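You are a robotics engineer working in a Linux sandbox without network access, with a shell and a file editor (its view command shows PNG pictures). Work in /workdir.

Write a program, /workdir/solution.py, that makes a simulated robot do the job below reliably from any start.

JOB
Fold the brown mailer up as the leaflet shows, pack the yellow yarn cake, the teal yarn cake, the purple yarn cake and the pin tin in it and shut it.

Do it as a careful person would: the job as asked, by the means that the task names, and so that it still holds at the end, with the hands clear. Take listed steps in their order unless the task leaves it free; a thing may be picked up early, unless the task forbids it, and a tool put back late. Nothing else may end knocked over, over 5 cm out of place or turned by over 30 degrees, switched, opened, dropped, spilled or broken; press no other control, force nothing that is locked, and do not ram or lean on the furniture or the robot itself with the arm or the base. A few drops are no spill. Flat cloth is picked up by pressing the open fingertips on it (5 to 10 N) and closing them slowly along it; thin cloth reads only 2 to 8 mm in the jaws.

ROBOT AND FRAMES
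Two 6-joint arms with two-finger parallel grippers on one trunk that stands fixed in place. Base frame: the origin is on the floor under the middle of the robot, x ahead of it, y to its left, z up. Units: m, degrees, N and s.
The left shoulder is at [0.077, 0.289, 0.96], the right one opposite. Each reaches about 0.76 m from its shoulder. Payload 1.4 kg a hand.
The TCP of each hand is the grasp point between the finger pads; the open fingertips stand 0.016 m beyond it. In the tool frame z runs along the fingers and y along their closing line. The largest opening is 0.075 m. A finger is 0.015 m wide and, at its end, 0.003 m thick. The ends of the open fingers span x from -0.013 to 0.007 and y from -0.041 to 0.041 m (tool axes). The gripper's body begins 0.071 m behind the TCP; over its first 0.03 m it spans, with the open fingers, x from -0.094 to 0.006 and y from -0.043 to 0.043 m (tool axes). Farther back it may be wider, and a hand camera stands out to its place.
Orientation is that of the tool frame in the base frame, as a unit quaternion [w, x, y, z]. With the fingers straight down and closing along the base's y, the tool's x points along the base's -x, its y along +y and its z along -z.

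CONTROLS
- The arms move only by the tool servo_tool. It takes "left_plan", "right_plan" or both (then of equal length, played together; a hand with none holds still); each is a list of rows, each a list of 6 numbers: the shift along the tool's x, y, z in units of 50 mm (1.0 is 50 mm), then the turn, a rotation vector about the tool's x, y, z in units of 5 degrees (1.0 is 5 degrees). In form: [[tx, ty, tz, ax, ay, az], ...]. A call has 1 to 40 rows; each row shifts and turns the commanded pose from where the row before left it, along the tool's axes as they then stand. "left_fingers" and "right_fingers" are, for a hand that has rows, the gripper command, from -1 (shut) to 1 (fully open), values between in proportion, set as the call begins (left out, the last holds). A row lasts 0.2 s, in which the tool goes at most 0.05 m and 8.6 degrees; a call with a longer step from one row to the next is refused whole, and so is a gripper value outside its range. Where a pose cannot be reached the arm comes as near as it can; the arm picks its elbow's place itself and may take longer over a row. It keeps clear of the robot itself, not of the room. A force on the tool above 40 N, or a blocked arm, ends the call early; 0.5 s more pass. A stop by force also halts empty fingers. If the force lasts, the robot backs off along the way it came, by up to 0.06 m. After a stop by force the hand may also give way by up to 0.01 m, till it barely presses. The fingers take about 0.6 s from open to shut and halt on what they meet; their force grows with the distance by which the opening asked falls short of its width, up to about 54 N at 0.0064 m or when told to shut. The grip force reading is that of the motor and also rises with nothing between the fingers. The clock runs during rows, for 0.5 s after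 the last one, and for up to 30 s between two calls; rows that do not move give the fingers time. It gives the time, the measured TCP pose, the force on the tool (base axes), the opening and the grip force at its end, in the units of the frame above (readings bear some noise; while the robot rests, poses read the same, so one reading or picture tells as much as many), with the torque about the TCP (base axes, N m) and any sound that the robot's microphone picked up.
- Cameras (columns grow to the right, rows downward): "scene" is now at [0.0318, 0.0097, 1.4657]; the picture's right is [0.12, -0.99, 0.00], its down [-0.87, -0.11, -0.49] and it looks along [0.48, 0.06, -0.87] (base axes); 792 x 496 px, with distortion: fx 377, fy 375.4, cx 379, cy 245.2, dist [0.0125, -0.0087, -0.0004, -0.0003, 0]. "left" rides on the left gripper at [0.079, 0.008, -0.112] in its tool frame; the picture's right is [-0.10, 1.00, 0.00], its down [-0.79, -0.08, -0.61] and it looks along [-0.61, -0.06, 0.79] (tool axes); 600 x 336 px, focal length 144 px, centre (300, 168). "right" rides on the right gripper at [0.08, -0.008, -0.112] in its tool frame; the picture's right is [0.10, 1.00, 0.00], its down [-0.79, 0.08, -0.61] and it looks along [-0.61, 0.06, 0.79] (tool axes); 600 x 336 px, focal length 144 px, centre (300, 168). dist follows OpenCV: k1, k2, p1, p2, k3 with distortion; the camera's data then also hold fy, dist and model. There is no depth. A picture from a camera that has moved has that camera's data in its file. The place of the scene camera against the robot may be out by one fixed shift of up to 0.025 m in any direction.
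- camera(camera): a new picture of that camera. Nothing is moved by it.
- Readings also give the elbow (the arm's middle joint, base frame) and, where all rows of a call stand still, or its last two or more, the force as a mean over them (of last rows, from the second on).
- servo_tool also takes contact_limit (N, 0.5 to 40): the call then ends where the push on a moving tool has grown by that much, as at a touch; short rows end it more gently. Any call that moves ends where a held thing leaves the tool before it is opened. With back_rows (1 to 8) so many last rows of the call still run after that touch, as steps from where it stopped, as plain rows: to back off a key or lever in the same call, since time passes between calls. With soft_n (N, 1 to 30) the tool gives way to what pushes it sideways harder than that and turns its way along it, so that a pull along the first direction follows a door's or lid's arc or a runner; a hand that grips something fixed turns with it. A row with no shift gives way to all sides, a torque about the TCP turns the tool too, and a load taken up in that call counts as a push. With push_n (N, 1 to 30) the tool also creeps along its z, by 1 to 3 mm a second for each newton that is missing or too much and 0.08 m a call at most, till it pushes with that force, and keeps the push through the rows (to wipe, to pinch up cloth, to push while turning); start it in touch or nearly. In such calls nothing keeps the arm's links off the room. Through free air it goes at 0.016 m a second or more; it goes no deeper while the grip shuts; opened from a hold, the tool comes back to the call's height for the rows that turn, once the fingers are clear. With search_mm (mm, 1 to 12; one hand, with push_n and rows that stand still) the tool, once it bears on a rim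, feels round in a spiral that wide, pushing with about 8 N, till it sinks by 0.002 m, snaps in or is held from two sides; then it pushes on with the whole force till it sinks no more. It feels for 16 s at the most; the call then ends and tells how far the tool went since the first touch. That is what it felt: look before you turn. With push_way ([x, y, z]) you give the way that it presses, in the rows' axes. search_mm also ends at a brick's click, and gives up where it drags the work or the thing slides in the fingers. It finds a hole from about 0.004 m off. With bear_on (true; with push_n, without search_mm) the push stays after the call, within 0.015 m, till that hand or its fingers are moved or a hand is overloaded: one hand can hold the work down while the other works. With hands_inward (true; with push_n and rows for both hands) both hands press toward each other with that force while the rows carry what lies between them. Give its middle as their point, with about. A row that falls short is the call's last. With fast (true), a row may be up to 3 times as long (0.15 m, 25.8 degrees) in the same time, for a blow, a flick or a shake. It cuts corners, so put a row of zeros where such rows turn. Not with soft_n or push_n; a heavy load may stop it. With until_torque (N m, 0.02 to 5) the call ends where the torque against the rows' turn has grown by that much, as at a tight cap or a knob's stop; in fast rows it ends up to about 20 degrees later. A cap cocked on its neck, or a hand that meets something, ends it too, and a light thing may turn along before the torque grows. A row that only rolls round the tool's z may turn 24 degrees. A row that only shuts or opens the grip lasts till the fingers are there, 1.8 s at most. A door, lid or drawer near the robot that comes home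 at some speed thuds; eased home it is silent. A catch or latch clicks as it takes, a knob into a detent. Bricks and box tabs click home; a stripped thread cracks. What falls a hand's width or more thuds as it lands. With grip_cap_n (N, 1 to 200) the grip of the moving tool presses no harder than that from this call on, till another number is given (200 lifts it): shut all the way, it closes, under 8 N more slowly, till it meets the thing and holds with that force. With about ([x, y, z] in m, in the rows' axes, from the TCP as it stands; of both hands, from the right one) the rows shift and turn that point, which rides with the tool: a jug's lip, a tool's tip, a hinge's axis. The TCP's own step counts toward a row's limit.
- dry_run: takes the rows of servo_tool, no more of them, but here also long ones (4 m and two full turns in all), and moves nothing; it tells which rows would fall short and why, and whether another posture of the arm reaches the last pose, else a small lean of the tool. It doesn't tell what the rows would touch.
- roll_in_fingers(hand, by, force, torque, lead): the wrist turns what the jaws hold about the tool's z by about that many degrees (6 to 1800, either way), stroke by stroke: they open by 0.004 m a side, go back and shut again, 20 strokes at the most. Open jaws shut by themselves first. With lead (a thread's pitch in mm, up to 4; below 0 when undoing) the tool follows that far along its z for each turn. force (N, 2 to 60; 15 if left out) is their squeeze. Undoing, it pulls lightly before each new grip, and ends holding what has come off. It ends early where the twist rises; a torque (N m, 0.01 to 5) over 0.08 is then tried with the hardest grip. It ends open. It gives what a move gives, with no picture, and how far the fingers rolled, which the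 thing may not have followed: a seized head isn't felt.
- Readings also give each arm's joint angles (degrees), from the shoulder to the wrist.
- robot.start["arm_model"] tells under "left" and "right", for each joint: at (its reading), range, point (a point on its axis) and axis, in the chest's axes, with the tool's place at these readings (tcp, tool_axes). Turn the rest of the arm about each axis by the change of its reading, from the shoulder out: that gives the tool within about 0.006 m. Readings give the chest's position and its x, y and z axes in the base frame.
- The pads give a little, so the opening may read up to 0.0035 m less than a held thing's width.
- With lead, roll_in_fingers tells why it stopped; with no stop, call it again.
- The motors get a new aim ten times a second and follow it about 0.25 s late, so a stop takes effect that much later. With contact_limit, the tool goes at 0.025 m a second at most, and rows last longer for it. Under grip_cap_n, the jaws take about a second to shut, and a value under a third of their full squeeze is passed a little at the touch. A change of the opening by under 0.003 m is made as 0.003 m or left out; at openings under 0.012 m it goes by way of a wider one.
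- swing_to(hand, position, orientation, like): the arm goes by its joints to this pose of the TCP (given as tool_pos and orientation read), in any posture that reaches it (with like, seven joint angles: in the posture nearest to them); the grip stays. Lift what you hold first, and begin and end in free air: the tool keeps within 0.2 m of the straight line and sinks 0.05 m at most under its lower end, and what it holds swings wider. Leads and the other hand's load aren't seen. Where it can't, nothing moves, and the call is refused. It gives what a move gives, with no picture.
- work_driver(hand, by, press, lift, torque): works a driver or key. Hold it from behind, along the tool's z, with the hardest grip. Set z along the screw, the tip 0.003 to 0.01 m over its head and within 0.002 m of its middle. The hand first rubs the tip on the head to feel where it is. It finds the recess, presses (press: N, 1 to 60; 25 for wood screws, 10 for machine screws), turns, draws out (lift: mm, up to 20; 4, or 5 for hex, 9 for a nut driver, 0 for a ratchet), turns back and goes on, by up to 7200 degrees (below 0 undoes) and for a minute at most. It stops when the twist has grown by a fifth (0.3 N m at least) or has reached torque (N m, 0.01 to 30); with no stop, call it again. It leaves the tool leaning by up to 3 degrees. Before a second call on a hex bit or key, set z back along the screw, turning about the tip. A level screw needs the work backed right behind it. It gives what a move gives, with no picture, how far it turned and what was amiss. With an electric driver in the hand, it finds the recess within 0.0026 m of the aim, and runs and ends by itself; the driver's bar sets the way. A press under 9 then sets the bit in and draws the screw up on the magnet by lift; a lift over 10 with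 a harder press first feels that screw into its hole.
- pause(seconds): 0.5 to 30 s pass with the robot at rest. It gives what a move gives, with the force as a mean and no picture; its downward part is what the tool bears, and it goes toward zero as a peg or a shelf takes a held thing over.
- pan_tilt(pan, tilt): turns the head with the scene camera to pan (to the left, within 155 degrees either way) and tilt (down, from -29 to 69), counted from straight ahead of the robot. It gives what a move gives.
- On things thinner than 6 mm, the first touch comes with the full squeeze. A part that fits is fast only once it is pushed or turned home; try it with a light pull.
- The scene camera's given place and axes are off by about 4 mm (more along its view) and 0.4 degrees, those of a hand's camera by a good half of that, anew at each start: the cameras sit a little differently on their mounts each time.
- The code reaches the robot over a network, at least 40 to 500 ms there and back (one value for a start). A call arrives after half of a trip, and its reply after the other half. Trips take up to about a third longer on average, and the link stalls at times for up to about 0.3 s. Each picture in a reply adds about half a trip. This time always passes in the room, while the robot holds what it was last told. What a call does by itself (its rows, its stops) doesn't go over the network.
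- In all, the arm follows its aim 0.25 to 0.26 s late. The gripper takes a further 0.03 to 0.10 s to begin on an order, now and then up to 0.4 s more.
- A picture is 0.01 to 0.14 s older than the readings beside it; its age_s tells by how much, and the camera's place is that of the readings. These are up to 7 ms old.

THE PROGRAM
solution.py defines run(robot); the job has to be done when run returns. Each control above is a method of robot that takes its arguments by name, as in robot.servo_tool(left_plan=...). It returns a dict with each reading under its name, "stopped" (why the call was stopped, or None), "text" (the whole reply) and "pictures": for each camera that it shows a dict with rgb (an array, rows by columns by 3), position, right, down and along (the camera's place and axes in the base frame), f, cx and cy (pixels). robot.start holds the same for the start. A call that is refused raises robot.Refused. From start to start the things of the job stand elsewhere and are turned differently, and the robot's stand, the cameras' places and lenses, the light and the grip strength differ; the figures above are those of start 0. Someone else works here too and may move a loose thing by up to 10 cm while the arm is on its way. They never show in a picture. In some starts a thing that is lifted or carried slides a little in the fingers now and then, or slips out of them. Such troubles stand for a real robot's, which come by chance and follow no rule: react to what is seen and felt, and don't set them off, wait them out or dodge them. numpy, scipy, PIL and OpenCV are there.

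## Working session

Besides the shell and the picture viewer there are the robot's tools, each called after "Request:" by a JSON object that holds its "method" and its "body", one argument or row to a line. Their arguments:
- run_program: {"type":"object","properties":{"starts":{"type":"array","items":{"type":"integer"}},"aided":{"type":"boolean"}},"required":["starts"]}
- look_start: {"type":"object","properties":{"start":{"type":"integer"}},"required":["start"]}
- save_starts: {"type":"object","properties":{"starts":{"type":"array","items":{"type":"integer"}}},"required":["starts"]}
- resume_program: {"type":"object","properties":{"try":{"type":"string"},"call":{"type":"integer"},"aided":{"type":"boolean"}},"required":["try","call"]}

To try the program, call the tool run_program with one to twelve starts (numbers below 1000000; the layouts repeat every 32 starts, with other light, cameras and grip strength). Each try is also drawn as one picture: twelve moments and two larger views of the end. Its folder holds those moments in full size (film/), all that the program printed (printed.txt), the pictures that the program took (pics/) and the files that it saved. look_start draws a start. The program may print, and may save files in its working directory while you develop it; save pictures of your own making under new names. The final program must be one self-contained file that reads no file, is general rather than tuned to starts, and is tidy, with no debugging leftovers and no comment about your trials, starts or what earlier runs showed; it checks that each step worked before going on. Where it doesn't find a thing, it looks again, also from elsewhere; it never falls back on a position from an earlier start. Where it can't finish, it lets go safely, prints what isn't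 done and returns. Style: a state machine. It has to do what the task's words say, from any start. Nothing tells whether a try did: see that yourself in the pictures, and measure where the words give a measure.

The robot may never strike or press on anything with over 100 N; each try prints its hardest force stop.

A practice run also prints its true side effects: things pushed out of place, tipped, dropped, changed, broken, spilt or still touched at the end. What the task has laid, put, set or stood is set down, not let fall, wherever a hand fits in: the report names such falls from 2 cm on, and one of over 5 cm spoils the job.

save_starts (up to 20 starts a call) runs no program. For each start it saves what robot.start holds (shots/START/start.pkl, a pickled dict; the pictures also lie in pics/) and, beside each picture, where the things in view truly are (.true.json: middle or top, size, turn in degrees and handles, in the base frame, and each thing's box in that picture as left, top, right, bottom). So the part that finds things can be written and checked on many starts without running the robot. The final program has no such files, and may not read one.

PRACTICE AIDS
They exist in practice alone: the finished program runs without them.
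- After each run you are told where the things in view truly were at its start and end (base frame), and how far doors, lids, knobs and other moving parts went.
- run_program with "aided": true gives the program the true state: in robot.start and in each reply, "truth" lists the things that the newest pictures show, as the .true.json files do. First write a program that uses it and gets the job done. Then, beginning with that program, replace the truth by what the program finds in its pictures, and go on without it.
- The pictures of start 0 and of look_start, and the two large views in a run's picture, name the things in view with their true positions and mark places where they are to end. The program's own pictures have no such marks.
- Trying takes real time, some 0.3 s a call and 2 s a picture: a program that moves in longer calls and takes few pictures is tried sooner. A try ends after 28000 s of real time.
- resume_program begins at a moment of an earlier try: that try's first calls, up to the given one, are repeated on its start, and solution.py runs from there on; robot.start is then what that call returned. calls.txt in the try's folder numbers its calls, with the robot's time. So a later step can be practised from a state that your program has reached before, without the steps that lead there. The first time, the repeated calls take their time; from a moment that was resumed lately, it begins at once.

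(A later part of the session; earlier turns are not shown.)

Request:
{"method": "resume_program", "body": {
  "try": "067_start12",
  "call": 371,
  "aided": true
}}

```text
start 12: the program ran to its end; ended at 841 s after 22 calls; force stops 1, the hardest at 40 N; side effects: yarn box left back ear is still touched; yarn box right inner is still touched; picture: runs/070_start12/film.png
truly, at the start (base frame, m): brown mailer middle [0.384, -0.015, 0.721], turned -78.0 degrees; yellow yarn cake middle [0.503, -0.303, 0.734], turned 29.0 degrees; brown mailer inside top [0.388, -0.015, 0.723], turned -78.0 degrees; teal yarn cake middle [0.309, -0.266, 0.734], turned -35.0 degrees; purple yarn cake middle [0.41, 0.251, 0.734], turned -152.0 degrees; pin tin middle [0.492, 0.182, 0.73], turned 15.0 degrees; brown mailer right front ear middle [0.33, -0.147, 0.721], turned to -0.0 degrees (shut 90.0, open 0.0); brown mailer right wall top middle [0.415, -0.167, 0.721], turned to 0.0 degrees (shut 90.0, open 0.0); brown mailer right inner wall middle [0.421, -0.196, 0.721], turned to 0.0 degrees (shut 90.0, open 0.0); brown mailer right outer wall middle [0.409, -0.138, 0.721], turned to -0.0 degrees (shut 90.0, open 0.0); brown mailer right back ear middle [0.485, -0.116, 0.721], turned to 0.0 degrees (shut 90.0, open 0.0); brown mailer front wall middle [0.305, -0.031, 0.721], turned to 0.0 degrees (shut 90.0, open 0.0); brown mailer back wall middle [0.463, 0.001, 0.721], turned to -0.0 degrees (shut 90.0, open 0.0); brown mailer right lid wing middle [0.562, -0.087, 0.721], turned to 0.0 degrees (shut 90.0, open 0.0); brown mailer lid middle [0.54, 0.016, 0.721], turned to -0.0 degrees (shut 90.0, open 0.0); brown mailer left front ear middle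 [0.283, 0.085, 0.721], turned to -0.0 degrees (shut 90.0, open 0.0)
truly, at the end (base frame, m): brown mailer middle [0.395, -0.014, 0.722], turned -89.0 degrees; yellow yarn cake middle [0.486, -0.268, 0.734], turned 27.0 degrees; brown mailer inside top [0.399, -0.014, 0.723], turned -89.0 degrees; teal yarn cake middle [0.284, -0.328, 0.734], turned -35.0 degrees; purple yarn cake middle [0.301, 0.33, 0.734], turned -152.0 degrees; pin tin middle [0.401, 0.39, 0.73], turned 14.0 degrees; brown mailer right inner wall middle [0.396, -0.104, 0.773], turned to 98.6 degrees (shut 90.0, open 0.0); brown mailer left back ear middle [0.425, 0.079, 0.747], turned to 95.3 degrees (shut 90.0, open 0.0); brown mailer right wall top middle [0.397, -0.13, 0.775], turned to 22.1 degrees (shut 90.0, open 0.0); brown mailer left outer wall middle [0.394, 0.103, 0.741], turned to 45.1 degrees (shut 90.0, open 0.0); brown mailer right outer wall middle [0.397, -0.121, 0.747], turned to 70.2 degrees (shut 90.0, open 0.0); brown mailer left wall top middle [0.393, 0.124, 0.762], turned to 1.4 degrees (shut 90.0, open 0.0); brown mailer left front ear middle [0.362, 0.081, 0.749], turned to 90.5 degrees (shut 90.0, open 0.0); brown mailer right front ear middle [0.364, -0.11, 0.748], turned to 86.6 degrees (shut 90.0, open 0.0); brown mailer right back ear middle [0.427, -0.109, 0.747], turned to 87.7 degrees (shut 90.0, open 0.0); brown mailer left inner wall middle [0.393, 0.135, 0.789], turned to 25.1 degrees (shut 90.0, open 0.0)
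truly, parts that move: brown mailer right front ear turns from 90 (shut) to 0 (open) degrees: -0 at the start, -0 to 101.6 on the way, 86.6 at the end; brown mailer right wall top turns from 90 (shut) to 0 (open) degrees: 0 at the start, 0 to 36.9 on the way, 22.1 at the end; brown mailer right inner wall turns from 90 (shut) to 0 (open) degrees: 0 at the start, 0 to 144.2 on the way, 98.6 at the end; brown mailer right outer wall turns from 90 (shut) to 0 (open) degrees: -0 at the start, -0 to 91.1 on the way, 70.2 at the end; brown mailer right back ear turns from 90 (shut) to 0 (open) degrees: 0 at the start, 0 to 93.8 on the way, 87.7 at the end; brown mailer front wall turns from 90 (shut) to 0 (open) degrees: 0 at the start, 0 to 85.3 on the way, 85.3 at the end; brown mailer back wall turns from 90 (shut) to 0 (open) degrees: -0 at the start, -0 to 77.9 on the way, 77.9 at the end; brown mailer right lid wing turns from 90 (shut) to 0 (open) degrees: 0 at the start, 0 to 0 on the way, 0 at the end
 -8.3 -91.8  50.8] d[-3. -3. -3.] L[ 1.2  0.6 -5.3] w18.2 | [375]  box[394. -14.   0.] z1 t0 Lo:45 Lr:1 Li:25 Lfe:91 Lbe:96 Ro:83 Rr:34 Ri:99 Rfe:88 Rbe:89
   ![376] stopped in row 2 (right hand): the held thing left the tool; the commanded pose is now the measured one ['stopped in row 2 (right hand): the held thing left the tool; the commanded pose is now the measured one']
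(None, 48, 5, 15, 3) r[ -6.6 -91.4  52.1] d[-2.  0.  1.] L[-0.8 -0.   2. ] w13.3 | [377]  box[394. -13.   0.] z1 t0 Lo:45 Lr:1 Li:25 Lfe:91 Lbe:96 Ro:87 Rr:22 Ri:120 Rfe:89 Rbe:89
   ![378] stopped in row 3 (right hand): the held thing left the tool; the commanded pose is now the measured one ['stopped in row 3 (right hand): the held thing left the tool; the commanded pose is now the measured one']
(None, 46, 0, 12, 3) r[ -5.8 -91.5  52.5] d[-1.  2.  3.] L[-0.1  0.4  0.3] w12.6 | [379]  box[394. -13.   0.] z1 t0 Lo:45 Lr:1 Li:25 Lfe:91 Lbe:96 Ro:88 Rr:20 Ri:124 Rfe:89 Rbe:89
crimp r[ -4.7 -89.7  52.3] d[0. 5. 3.] L[-1.9 -2.1 -0.5] w7.7 | [381]  box[395. -13.   1.] z1 t0 Lo:45 Lr:1 Li:25 Lfe:91 Lbe:95 Ro:90 Rr:2 Ri:144 Rfe:90 Rbe:90
-5 r[ -7.6 -90.5  49.9] d[-3.  5.  1.] L[ -0.6  -3.1 -10.7] w7.7 | [ 3.  1. -1.][383]  box[395. -13.   1.] z1 t0 Lo:45 Lr:1 Li:25 Lfe:91 Lbe:95 Ro:90 Rr:7 Ri:143 Rfe:90 Rbe:90
-10 r[ -7.3 -91.1  49.6] d[-2.  5.  1.] L[-1.4 -4.2 -9.4] w8.0 | [ 2.  0. -0.][385]  box[395. -13.   1.] z1 t0 Lo:45 Lr:1 Li:25 Lfe:91 Lbe:95 Ro:90 Rr:13 Ri:140 Rfe:90 Rbe:90
-15 r[ -4.7 -93.4  56.9] d[0. 3. 9.] L[  1.4  -4.8 -15.1] w2.4 | [-2. -1.  3.][387]  box[395. -13.   1.] z1 t0 Lo:45 Lr:1 Li:25 Lfe:91 Lbe:95 Ro:88 Rr:30 Ri:122 Rfe:89 Rbe:89
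   ![388] stopped in row 1 (right hand): the force on the tool passed its limit at 40 N (the readings are from after the stop); the commanded pose is now the measured one ['stopped in row 1 (right hand): the force on the tool passed its limit at 40 N (the readings are from after the stop); the commanded pose is now the measured one']
-20 r[ -4.3 -97.7  58.9] d[ 1. -1. 11.] L[ 1.   0.  -1.9] w0.0 | [ 1. -1.  3.][389]  box[395. -14.   1.] z2 t0 Lo:45 Lr:1 Li:25 Lfe:90 Lbe:95 Ro:70 Rr:22 Ri:99 Rfe:87 Rbe:88
   ![390] None ['right hand out of reach, approached as far as the arm can: row 1 (row 1: the arm would meet the other arm; short by 0.028 m and 7.0 degrees)']
-28 r[ -4.1 -97.3  59.2] d[ 1. -1. 12.] L[ 1.   0.  -1.9] w0.0 | [9. 0. 3.][391]  box[395. -14.   1.] z2 t0 Lo:45 Lr:1 Li:25 Lfe:90 Lbe:95 Ro:70 Rr:22 Ri:99 Rfe:87 Rbe:88
END call 393
```

```bash
cd /workdir; ls; wc -l src/*.py dev/*.py; cat solution.py
```

```text
dev
pics
runs
shots
solution.py
src
start0
  172 src/a_base.py
  241 src/b_vision.py
  167 src/c_motion.py
   93 src/d_hands.py
   45 src/e_table.py
  262 src/f_fold.py
   88 dev/ck.py
  108 dev/dv.py
   15 dev/geo.py
   15 dev/k0.py
   15 dev/k1.py
   15 dev/k2.py
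  108 dev/lib.py
  141 dev/model.py
   22 dev/mont.py
   18 dev/rect.py
   15 dev/t1.py
   23 dev/t2.py
   21 dev/t3.py
   40 dev/t4.py
   14 dev/t5.py
   43 dev/t6.py
   12 dev/t7.py
 1693 total
exec(open('/workdir/dev/dv.py').read())
@dev
def run(robot,box):
    rig=resume(robot,box,67,371);relocate(rig)
    h='right';o=OTHER[h];s=SIDE[h]
    def aim(y,z,tilt,w,down=0,torque=0):
        # outer pad passes through the wall's top corner; inner fingertip at height z
        R=rx(-s*tilt)@stance(h,35);c=R[:,1]*np.sign(R[1,1]*s)
        yy=99.7-(w-(z-55)*np.sin(tilt*RAD))/np.cos(tilt*RAD) if y is None else y
        return sided(h,-5,yy,z+3.5)+c*w/2,R,np.r_[0,0,-down,s*torque,0,0]
    for a in ((None,56,18,22,4),(None,52,12,19,4),(None,48,5,15,3),(None,46,0,12,3)):
        work(rig,h,aim(*a),a[3],least=4,hold=3);br(rig,h,a);A(rig,'',h)
    work(rig,h,aim(None,46,0,10,4),0,hold=8,grip_cap_n=200);br(rig,h,'crimp');A(rig,'',h)
    for tilt,tq in ((-5,500),(-10,900),(-15,1200),(-20,1400),(-28,1500)):
        z=46+tilt*0.2
        work(rig,h,aim(89.9,z,tilt,10+abs(tilt)*.2,13,tq),least=3);br(rig,h,tilt);print(np.round(rotvec(rig.tip(h)[1]@rig.goal[h][1].T)),end='');A(rig,'',h)
    rig.view('scene');rig.view(o)
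```

```bash
cd /workdir; cat src/a_base.py src/c_motion.py src/d_hands.py
```

```text
"""Fold the brown mailer as its leaflet shows, pack three yarn cakes and the pin tin, shut it.

Lengths are in millimetres and angles in degrees unless a name says otherwise.  The box frame
has its origin on the table under the middle of the mailer's floor, x towards the lid, y to the left.
"""
import cv2
import numpy as np
from scipy.spatial.transform import Rotation

HANDS = ("left", "right")
SIDE = {"left": 1, "right": -1}
RAD = np.pi / 180
DOWN = np.diag([-1.0, 1.0, -1.0])


class Failure(Exception):
    """A step did not work and could not be made good."""


# ---------------------------------------------------------------- geometry

def vec(*values):
    return np.array(values, float)


def unit(v):
    return np.asarray(v, float) / np.linalg.norm(v)


def turn(rotvec):
    """Rotation matrix of a rotation vector in degrees."""
    return cv2.Rodrigues(np.asarray(rotvec, float) * RAD)[0]


def rotvec(matrix):
    return Rotation.from_matrix(matrix).as_rotvec() / RAD


def rx(angle):
    return turn((angle, 0, 0))


def ry(angle):
    return turn((0, angle, 0))


def rz(angle):
    return turn((0, 0, angle))


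def wrap(angle):
    return (angle + 180) % 360 - 180


def blend(a, b, share):
    """The pose that lies this share of the way from pose a to pose b."""
    return a[0] + (b[0] - a[0]) * share, a[1] @ turn(rotvec(a[1].T @ b[1]) * share)


# ---------------------------------------------------------------- arm kinematics

JOINT_POINTS = vec((60, 300, 960), (80, 300, 960), (80, 300, 1224), (325, 300, 1284),
                   (399, 300, 1323.5), (434.3, 300, 1284), (565.3, 300, 1240))
JOINT_ZERO = vec(0, 0, 90, 0, 90, 0)
JOINT_LOW = vec(-145, -85, 30, -84, 8, -114)
JOINT_HIGH = vec(170, 115, 172, 84, 172, 114)
JOINT_AXES = {s: vec((0, 0, -s), (0, 1, 0), (0, 1, 0), (0, 1, 0), (0, 0, s), (-s, 0, 0)) for s in (1, -1)}
LINK_WAYS = np.array([unit(JOINT_POINTS[j + 1] - JOINT_POINTS[j]) for j in (1, 2, 3)])
EXACT_ARM = np.zeros(15)
TIP = vec(0, 0, 16)  # the end of the shut fingers in the tool frame


def chain(hand, joints, errors=EXACT_ARM):
    """Tool place, tool axes, joint places and joint axes.

    errors holds the joints' offsets (6), the mount's shift and turn (6) and the links' stretch (3).
    """
    points = JOINT_POINTS.copy()
    points[2:5] += np.cumsum(LINK_WAYS * errors[12:15, None], axis=0)
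    points[5:] += points[4] - JOINT_POINTS[4]
    points[:, 1] *= SIDE[hand]
    axes = JOINT_AXES[SIDE[hand]]
    angles = joints + errors[:6] - JOINT_ZERO
    frame = turn(errors[9:12])
    shift = points[0] - frame @ points[0] + errors[6:9]
    places, ways = np.empty((6, 3)), np.empty((6, 3))
    for j in range(6):
        places[j], ways[j] = frame @ points[j] + shift, frame @ axes[j]
        frame = frame @ turn(axes[j] * angles[j])
        shift = places[j] - frame @ points[j]
    return frame @ points[6] + shift, frame @ vec((0, 0, 1), (0, 1, 0), (-1, 0, 0)), places, ways


def jacobian(point, places, ways):
    """Shift (mm) and turn (degrees) of a point on the tool for a degree of each joint."""
    return np.vstack([np.cross(ways, point - places).T * RAD, ways.T])


def solve_arm(hand, pose, seed=None, errors=EXACT_ARM):
    """Joint angles for a pose of the fingertips, and by how much they miss it (the place counts most)."""
    place, axes = pose
    if seed is None:
        bearing = np.arctan2(SIDE[hand] * place[1] - 300, place[0] - 60) / RAD
        seed = vec(-bearing, 45, 90, 45, 90, 0)
    joints, weight = seed.copy(), vec(1, 1, 1, 0.7, 0.7, 0.7)
    for _ in range(40):
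        at, frame, places, ways = chain(hand, joints, errors)
        at = at + frame @ TIP
        miss = np.r_[place - at, rotvec(axes @ frame.T)] * weight
        slope = jacobian(at, places, ways) * weight[:, None]
        pull = slope.T @ miss
        slope[:, ((joints <= JOINT_LOW) & (pull < 0)) | ((joints >= JOINT_HIGH) & (pull > 0))] = 0
        step = np.linalg.solve(slope.T @ slope + 0.002 * np.eye(6), slope.T @ miss)
        if np.abs(step).max() < 0.003:
            break
        joints = np.clip(joints + step * min(1, 20 / np.abs(step).max()), JOINT_LOW, JOINT_HIGH)
    return joints, np.linalg.norm(miss)


# ---------------------------------------------------------------- the mailer

CARD = 3.0


def build_panels():
    """Each panel of the flat blank: its parent, its crease (point and axis) and its outline."""
    def whole(half):
        return half + [(x, -y) for x, y in half[::-1]]

    table = {
        "floor": (None, (0, 0), (0, 1), whole([(-54, 98.2), (54, 98.2)])),
        "front": ("floor", (-54, 0), (0, 1),
                  whole([(-97.5, 2), (-100, 7.5), (-106.5, 10.5), (-106.5, 95), (-54, 95)])),
        "back": ("floor", (54, 0), (0, -1), whole([(54, 95), (107, 95)])),
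        "lid": ("back", (107, 0), (0, -1), whole([(107, 87.2), (211.5, 87.2)])),
        "tuck": ("lid", (211.5, 0), (0, -1), whole([(211.5, 82), (238, 82), (248, 79.3), (255.3, 72), (258, 62)])),
    }
    ear = [(57, 95), (57, 140), (61, 144), (90, 144), (102.5, 122), (105, 95)]
    tabbed = [(51.5, 158.1), (48.5, 208.5), (38, 208.5), (37, 212), (19, 212), (18, 208.5)]
    wing = [(109, 87.2), (111, 97), (120, 109), (135, 122), (155, 131), (191, 131), (205, 87.2)]
    for hand, s in SIDE.items():
        for name, parent, crease, outline in (
                ("outer", "floor", 98.2, [(-54, 98.2), (-54, 151.3), (54, 151.3), (54, 98.2)]),
                ("rim", hand + " outer", 151.3, [(-51.5, 151.3), (-51.5, 158.1), (51.5, 158.1), (51.5, 151.3)]),
                ("inner", hand + " rim", 158.1, tabbed + [(-x, y) for x, y in tabbed[::-1]]),
                ("front ear", "front", 95, [(-x, y) for x, y in ear]),
                ("back ear", "back", 95, ear),
                ("wing", "lid", 87.2, wing)):
            table[f"{hand} {name}"] = (parent, (0, s * crease), (s, 0), [(x, s * y) for x, y in outline])
    return {name: (parent, vec(*point, CARD / 2), vec(*axis, 0), vec(*outline))
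            for name, (parent, point, axis, outline) in table.items()}


PANELS = build_panels()
CREASES = [name for name in PANELS if name != "floor"]


def panel_frames(angles):
    """For each panel, the turn and shift that take it from the flat blank to its folded place."""
    frames = {"floor": (np.eye(3), np.zeros(3))}
    for name in CREASES:
        parent, point, axis, _ = PANELS[name]
        frame, shift = frames[parent]
        fold = frame @ turn(axis * angles.get(name, 0))
        frames[name] = fold, shift + frame @ point - fold @ point
    return frames


def on_panel(angles, name, x, y, z=CARD / 2):
    """Where a point of the flat blank lies in the box frame when the creases stand at these angles."""
    frame, shift = panel_frames(angles)[name]
    return frame @ vec(x, y, z) + shift


# ---------------------------------------------------------------- moving the arms

FRICTION = vec(0.42, 0.22, 0.3, 0.72, 0.7, 0.77)       # how far each joint rests behind its command when idle
GEAR_LOSS = 0.15                                       # and how much farther for each degree of strain
WEIGHT = vec(0, 36, 26, 4.3, 4.3, 0)                   # what each joint carries (N)
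SAG = vec(0, 0.014, 0.055, 0.05, 0.14, 0)              # the share of it that the motors do not make up for
MOST_STRAIN, MOST_LAG = 15.0, 100.0                    # an arm that lags much more counts as blocked
BACKLASH = vec(0.2, 0.06, 0.02, 0.07, 0.1, 0.06)       # how far each link rests behind its motor
STIFFNESS = vec(80, 80, 80, 10, 10, 10) * 1000 * RAD   # N mm for a degree


def matrix_of(quaternion):
    return Rotation.from_quat(np.roll(quaternion, -1)).as_matrix()


def wrench(push=()):
    return np.r_[push, np.zeros(6)][:6]


def friction(hand, joints, strain):
    """For each joint, the dead band about its command and the sag under the arm's weight (degrees)."""
    _, frame, places, ways = chain(hand, joints)
    levers = jacobian(places[5] + 50 * frame[:, 2], places, ways)[2] / RAD
    levers[1] = 0.6 * levers[1] + 0.4 * jacobian((places[2] + places[3]) / 2, places, ways)[2, 1] / RAD
    carried = WEIGHT * levers / STIFFNESS
    return FRICTION + GEAR_LOSS * np.abs(carried + strain), SAG * carried


class Rig:
    """The robot, driven in true coordinates: it makes up for the arms' errors and their joints' friction."""

    def __init__(self, robot):
        self.robot = robot
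        self.belief = Belief()
        self.reading = robot.start
        self.command = {hand: self.read_joints(hand) for hand in HANDS}
        self.way = {hand: np.zeros(6) for hand in HANDS}
        self.strain = {hand: np.zeros(6) for hand in HANDS}
        self.goal = {hand: None for hand in HANDS}
        self.push = {hand: np.zeros(6) for hand in HANDS}

    def read_tool(self, hand):
        return np.array(self.reading[hand + "_tool_pos"]) * 1000, matrix_of(self.reading[hand + "_orientation"])

    def read_joints(self, hand):
        """The joint readings, sharpened with the finer reading of the tool's place."""
        joints = np.delete(np.array(self.reading[hand + "_joint angles"], float), 2)
        at, _, places, ways = chain(hand, joints)
        slope = jacobian(at, places, ways)[:3]
        return joints + slope.T @ np.linalg.solve(slope @ slope.T + 8 * np.eye(3), self.read_tool(hand)[0] - at)

    def joints(self, hand):
        return self.read_joints(hand) - BACKLASH * self.way[hand]

    def tip(self, hand):
        """The true pose of the point midway between the fingers' ends."""
        place, axes = chain(hand, self.joints(hand), self.belief[hand])[:2]
        return place + axes @ TIP, axes

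    def width(self, hand):
        return self.reading[hand + "_width"] * 1000

    def force(self, hand):
        return np.array(self.reading[hand + "_ft_force"])

    def solve(self, hand, pose, seed=None):
        return solve_arm(hand, pose, seed, self.belief[hand])

    def view(self, name):
        view = View(name, self.robot.camera(camera=name)["pictures"][name])
        if name in HANDS:
            view.read_tool, view.joints = self.read_tool(name), self.joints(name)
        return view

    def send(self, commands, openings=None, **options):
        """Play rows of commanded joint angles, as many for each hand."""
        count = len(next(iter(commands.values())))
        poses = {hand: [chain(hand, q)[:2] for q in [self.command[hand], *rows]] for hand, rows in commands.items()}
        plans, reached = {hand: [] for hand in commands}, {hand: [] for hand in commands}
        for i in range(count):
            parts = max(int(np.ceil(max(np.linalg.norm(p[i + 1][0] - p[i][0]) / 45,
                                        np.linalg.norm(rotvec(p[i][1].T @ p[i + 1][1])) / 8, 1))) for p in poses.values())
            for hand, p in poses.items():
                between = [blend(p[i], p[i + 1], k / parts) for k in range(parts + 1)]
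                for a, b in zip(between, between[1:]):
                    plans[hand].append(np.r_[a[1].T @ (b[0] - a[0]) / 50, rotvec(a[1].T @ b[1]) / 5].tolist())
        fingers = {hand + "_fingers": float(np.clip(width / 37.5 - 1, -1, 1)) for hand, width in (openings or {}).items()}
        for first in range(0, len(next(iter(plans.values()))), 40):
            rows = {hand + "_plan": plan[first:first + 40] for hand, plan in plans.items()}
            self.reading = self.robot.servo_tool(**rows, **fingers, **options)
            if self.reading["stopped"] or "out of reach" in self.reading["text"]:
                for hand in commands:
                    self.command[hand] = self.read_joints(hand)
                return False
        for hand, rows in commands.items():
            self.command[hand] = rows[-1]
        return True

    def lead(self, hand, aims):
        """Commands under which the joints, for all their friction, follow the aims and push as asked."""
        now, way, before, rows = self.joints(hand), self.way[hand], self.strain[hand], []
        for *pose, push in aims:
            joints, miss = self.solve(hand, pose, now)
            if miss > 7:
                raise Failure(f"the {hand} hand cannot reach {np.round(pose[0])}")
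            _, _, places, ways = chain(hand, joints)
            slope = jacobian(pose[0], places, ways)
            strain = slope.T @ (push / vec(RAD, RAD, RAD, 1, 1, 1)) / STIFFNESS
            strain /= max(1, np.abs(strain).max() / MOST_STRAIN, np.linalg.norm(slope[:3] @ strain) / MOST_LAG)
            way = np.clip(way + (joints - now + strain - before) / 0.2, -1, 1)
            band, sag = friction(hand, joints, strain)
            rows.append(joints + (BACKLASH + band) * way + sag + strain)
            now, before = joints, strain
        self.way[hand], self.strain[hand] = way, before
        return rows

    def move(self, paths, openings=None, step=12.0, hold=2, least=1, **options):
        """Take the fingertips through aims (as many for each hand), at most step mm to a row.

        An aim is a place, tool axes and, if the hand is to push there, a force or a wrench.
        """
        aims = {}
        for hand, path in paths.items():
            aims[hand] = [(*(self.goal[hand] or self.tip(hand)), self.push[hand])]
            aims[hand] += [(*aim[:2], wrench(*aim[2:])) for aim in (path if isinstance(path, list) else [path])]
        rows = {hand: [] for hand in aims}
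        for pairs in zip(*(zip(path, path[1:]) for path in aims.values())):
            parts = int(np.ceil(max(max(np.linalg.norm(b[0] - a[0]) / step, least,
                                        np.linalg.norm(rotvec(a[1].T @ b[1])) / min(7, step / 2.5)) for a, b in pairs)))
            for hand, (a, b) in zip(aims, pairs):
                rows[hand] += [(*blend(a, b, k), a[2] + (b[2] - a[2]) * k) for k in np.arange(1, parts + 1) / parts]
        commands = {hand: self.lead(hand, rows[hand]) for hand in aims}
        for hand in aims:
            commands[hand] += commands[hand][-1:] * hold
            self.goal[hand], self.push[hand] = rows[hand][-1][:2], rows[hand][-1][2]
        return self.send(commands, openings, **options)

    def load(self, hand):
        """The force with which the fingertips push, from how far the joints have given way."""
        _, _, places, ways = chain(hand, self.joints(hand))
        band, sag = friction(hand, self.joints(hand), self.strain[hand])
        slope = jacobian(self.tip(hand)[0], places, ways)[:3].T / RAD / (STIFFNESS * band)[:, None]
        strain = (self.command[hand] - self.read_joints(hand) - sag) / band - 0.8 * self.way[hand]
        return np.linalg.lstsq(slope, strain, rcond=None)[0]

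    def settle(self, hands, tolerance=1.0, tries=4):
        """Nudge the joints until the fingertips are on their goals."""
        for _ in range(tries):
            commands = {}
            for hand in hands:
                place, axes = self.tip(hand)
                miss = np.r_[self.goal[hand][0] - place, rotvec(self.goal[hand][1] @ axes.T)]
                if np.linalg.norm(miss[:3]) < tolerance:
                    continue
                slope = jacobian(place, *chain(hand, self.joints(hand))[2:]) * vec(1, 1, 1, .3, .3, .3)[:, None]
                miss[3:] *= 0.3
                step = np.linalg.solve(slope.T @ slope + 0.02 * np.eye(6), slope.T @ miss)
                way = np.clip(self.way[hand] + step / 0.1, -1, 1)
                band = friction(hand, self.joints(hand), self.strain[hand])[0]
                command = self.command[hand] + step + (band + BACKLASH) * (way - self.way[hand]) * 0.9
                commands[hand], self.way[hand] = [command] * 2, way
            if not commands:
                return True
            self.send(commands)
        return False


# ---------------------------------------------------------------- handling card

UP = vec(0, 0, 1)


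def stance(hand, lean=0, toward=0, heading=0):
    """Tool axes in the box frame.

    The hand leans towards the robot (toward = 0) or its own side (90).  The fingers close from left
    to right (heading = 0) or from front to back (90, their broad side turned to the other hand).
    """
    mirror = np.diag([1.0, -SIDE[hand], 1.0])
    return mirror @ rz(toward) @ ry(-lean) @ rz(heading - toward) @ mirror @ DOWN


def sided(hand, x, y, z):
    """A point or direction in the box frame, its y counted towards the hand's own side."""
    return vec(x, SIDE[hand] * y, z)


def touching(point, normal, axes, opening=0, finger=None):
    """The pose in which a fingertip just touches a surface at this point.

    Of open fingers it is the one that lies in the direction given as finger.
    """
    x, y, _ = axes.T @ normal
    if finger is None:
        return point + normal * (6.5 * abs(x) + 3 * abs(y)), axes
    closing = axes[:, 1] * np.sign(axes[:, 1] @ finger)
    return point + normal * (6.5 * abs(x) + 1.5 * abs(y)) - closing * (opening / 2 + 1.5), axes


def placed(rig, aims):
    """Aims in the box frame, turned into the base frame."""
    origin, frame = rig.belief.box()
    return [(origin + frame @ place, frame @ axes, (wrench(*push).reshape(2, 3) @ frame.T).ravel())
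            for place, axes, *push in (aims if isinstance(aims, list) else [aims])]


def work(rig, hand, aims, opening=None, **options):
    """Move one hand through aims given in the box frame."""
    return rig.move({hand: placed(rig, aims)}, None if opening is None else {hand: opening}, **options)


def spring(stiffness, angle, rest=0):
    """The torque (N mm) with which a crease resists at this angle: it yields beyond some ten degrees."""
    return stiffness * max(0, min(angle - rest, 0.42 * angle + 6))


def above(pose, height):
    return pose[0] + UP * height, pose[1]


def hold_down(rig, hand, x, y, axes, force=18):
    """Pin the card to the table with the shut fingertips."""
    pose = touching(sided(hand, x, y, CARD), UP, axes)
    work(rig, hand, above(pose, 25), 0, step=30)
    work(rig, hand, above(pose, 1), step=8, hold=1)
    work(rig, hand, (*pose, -force * UP), least=4)
    return pose


def pry(rig, hand, crease, outward, length, axes, tilt=30):
    """Raise a flat flap a little: one finger pins the card behind its crease, the other levers its edge up.

    Tells whether the edge stayed on the finger.
    """
    hinge, span = np.cross(outward, UP), length + 14
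    level, wide = -132 / span, min(75, span + 8)
    corner = UP * 6.5 * abs(axes[2, 0])
    closing = axes[:, 1] * np.sign(axes[:, 1] @ outward)

    def aim(height, angle, opening, down=0, inward=0, share=0):
        lever, behind = turn(hinge * angle), 16 if opening > span else 14
        place = crease + UP * (CARD + height) - outward * behind + lever @ (corner + closing * opening / 2)
        return place, lever @ axes, np.r_[-down * UP - inward * outward, np.cross(outward * span * share / 2, down * UP)]

    work(rig, hand, aim(30, level, wide), wide, step=30)
    work(rig, hand, aim(6, level, wide), step=8)
    rig.settle([hand], 1, 3)
    work(rig, hand, [aim(0, level, wide, 4), aim(0, level, wide, 7)], step=3)
    press = 22 if length > 45 else 13
    work(rig, hand, aim(0, level, span, press, 2.5, 0.6), 0, least=4, hold=6, grip_cap_n=1 + 0.3 * press)
    print('  w', round(rig.width(hand)-length, 1), rig.load(hand), end=' ')
    if rig.width(hand) > length - 3:
        work(rig, hand, aim(0, level + 2, span, press, 2.5, 1), least=3, hold=0)
        work(rig, hand, aim(0, tilt, span, press, 2.5, 1), step=10, hold=6)
    held = rig.width(hand)
    print(round(held-length, 1), rig.load(hand), rig.reading[hand+'_finger_force'], end=' ')
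    work(rig, hand, aim(25, tilt - 5, span), held + 4, step=10, grip_cap_n=200)
    return held > length - 8
```

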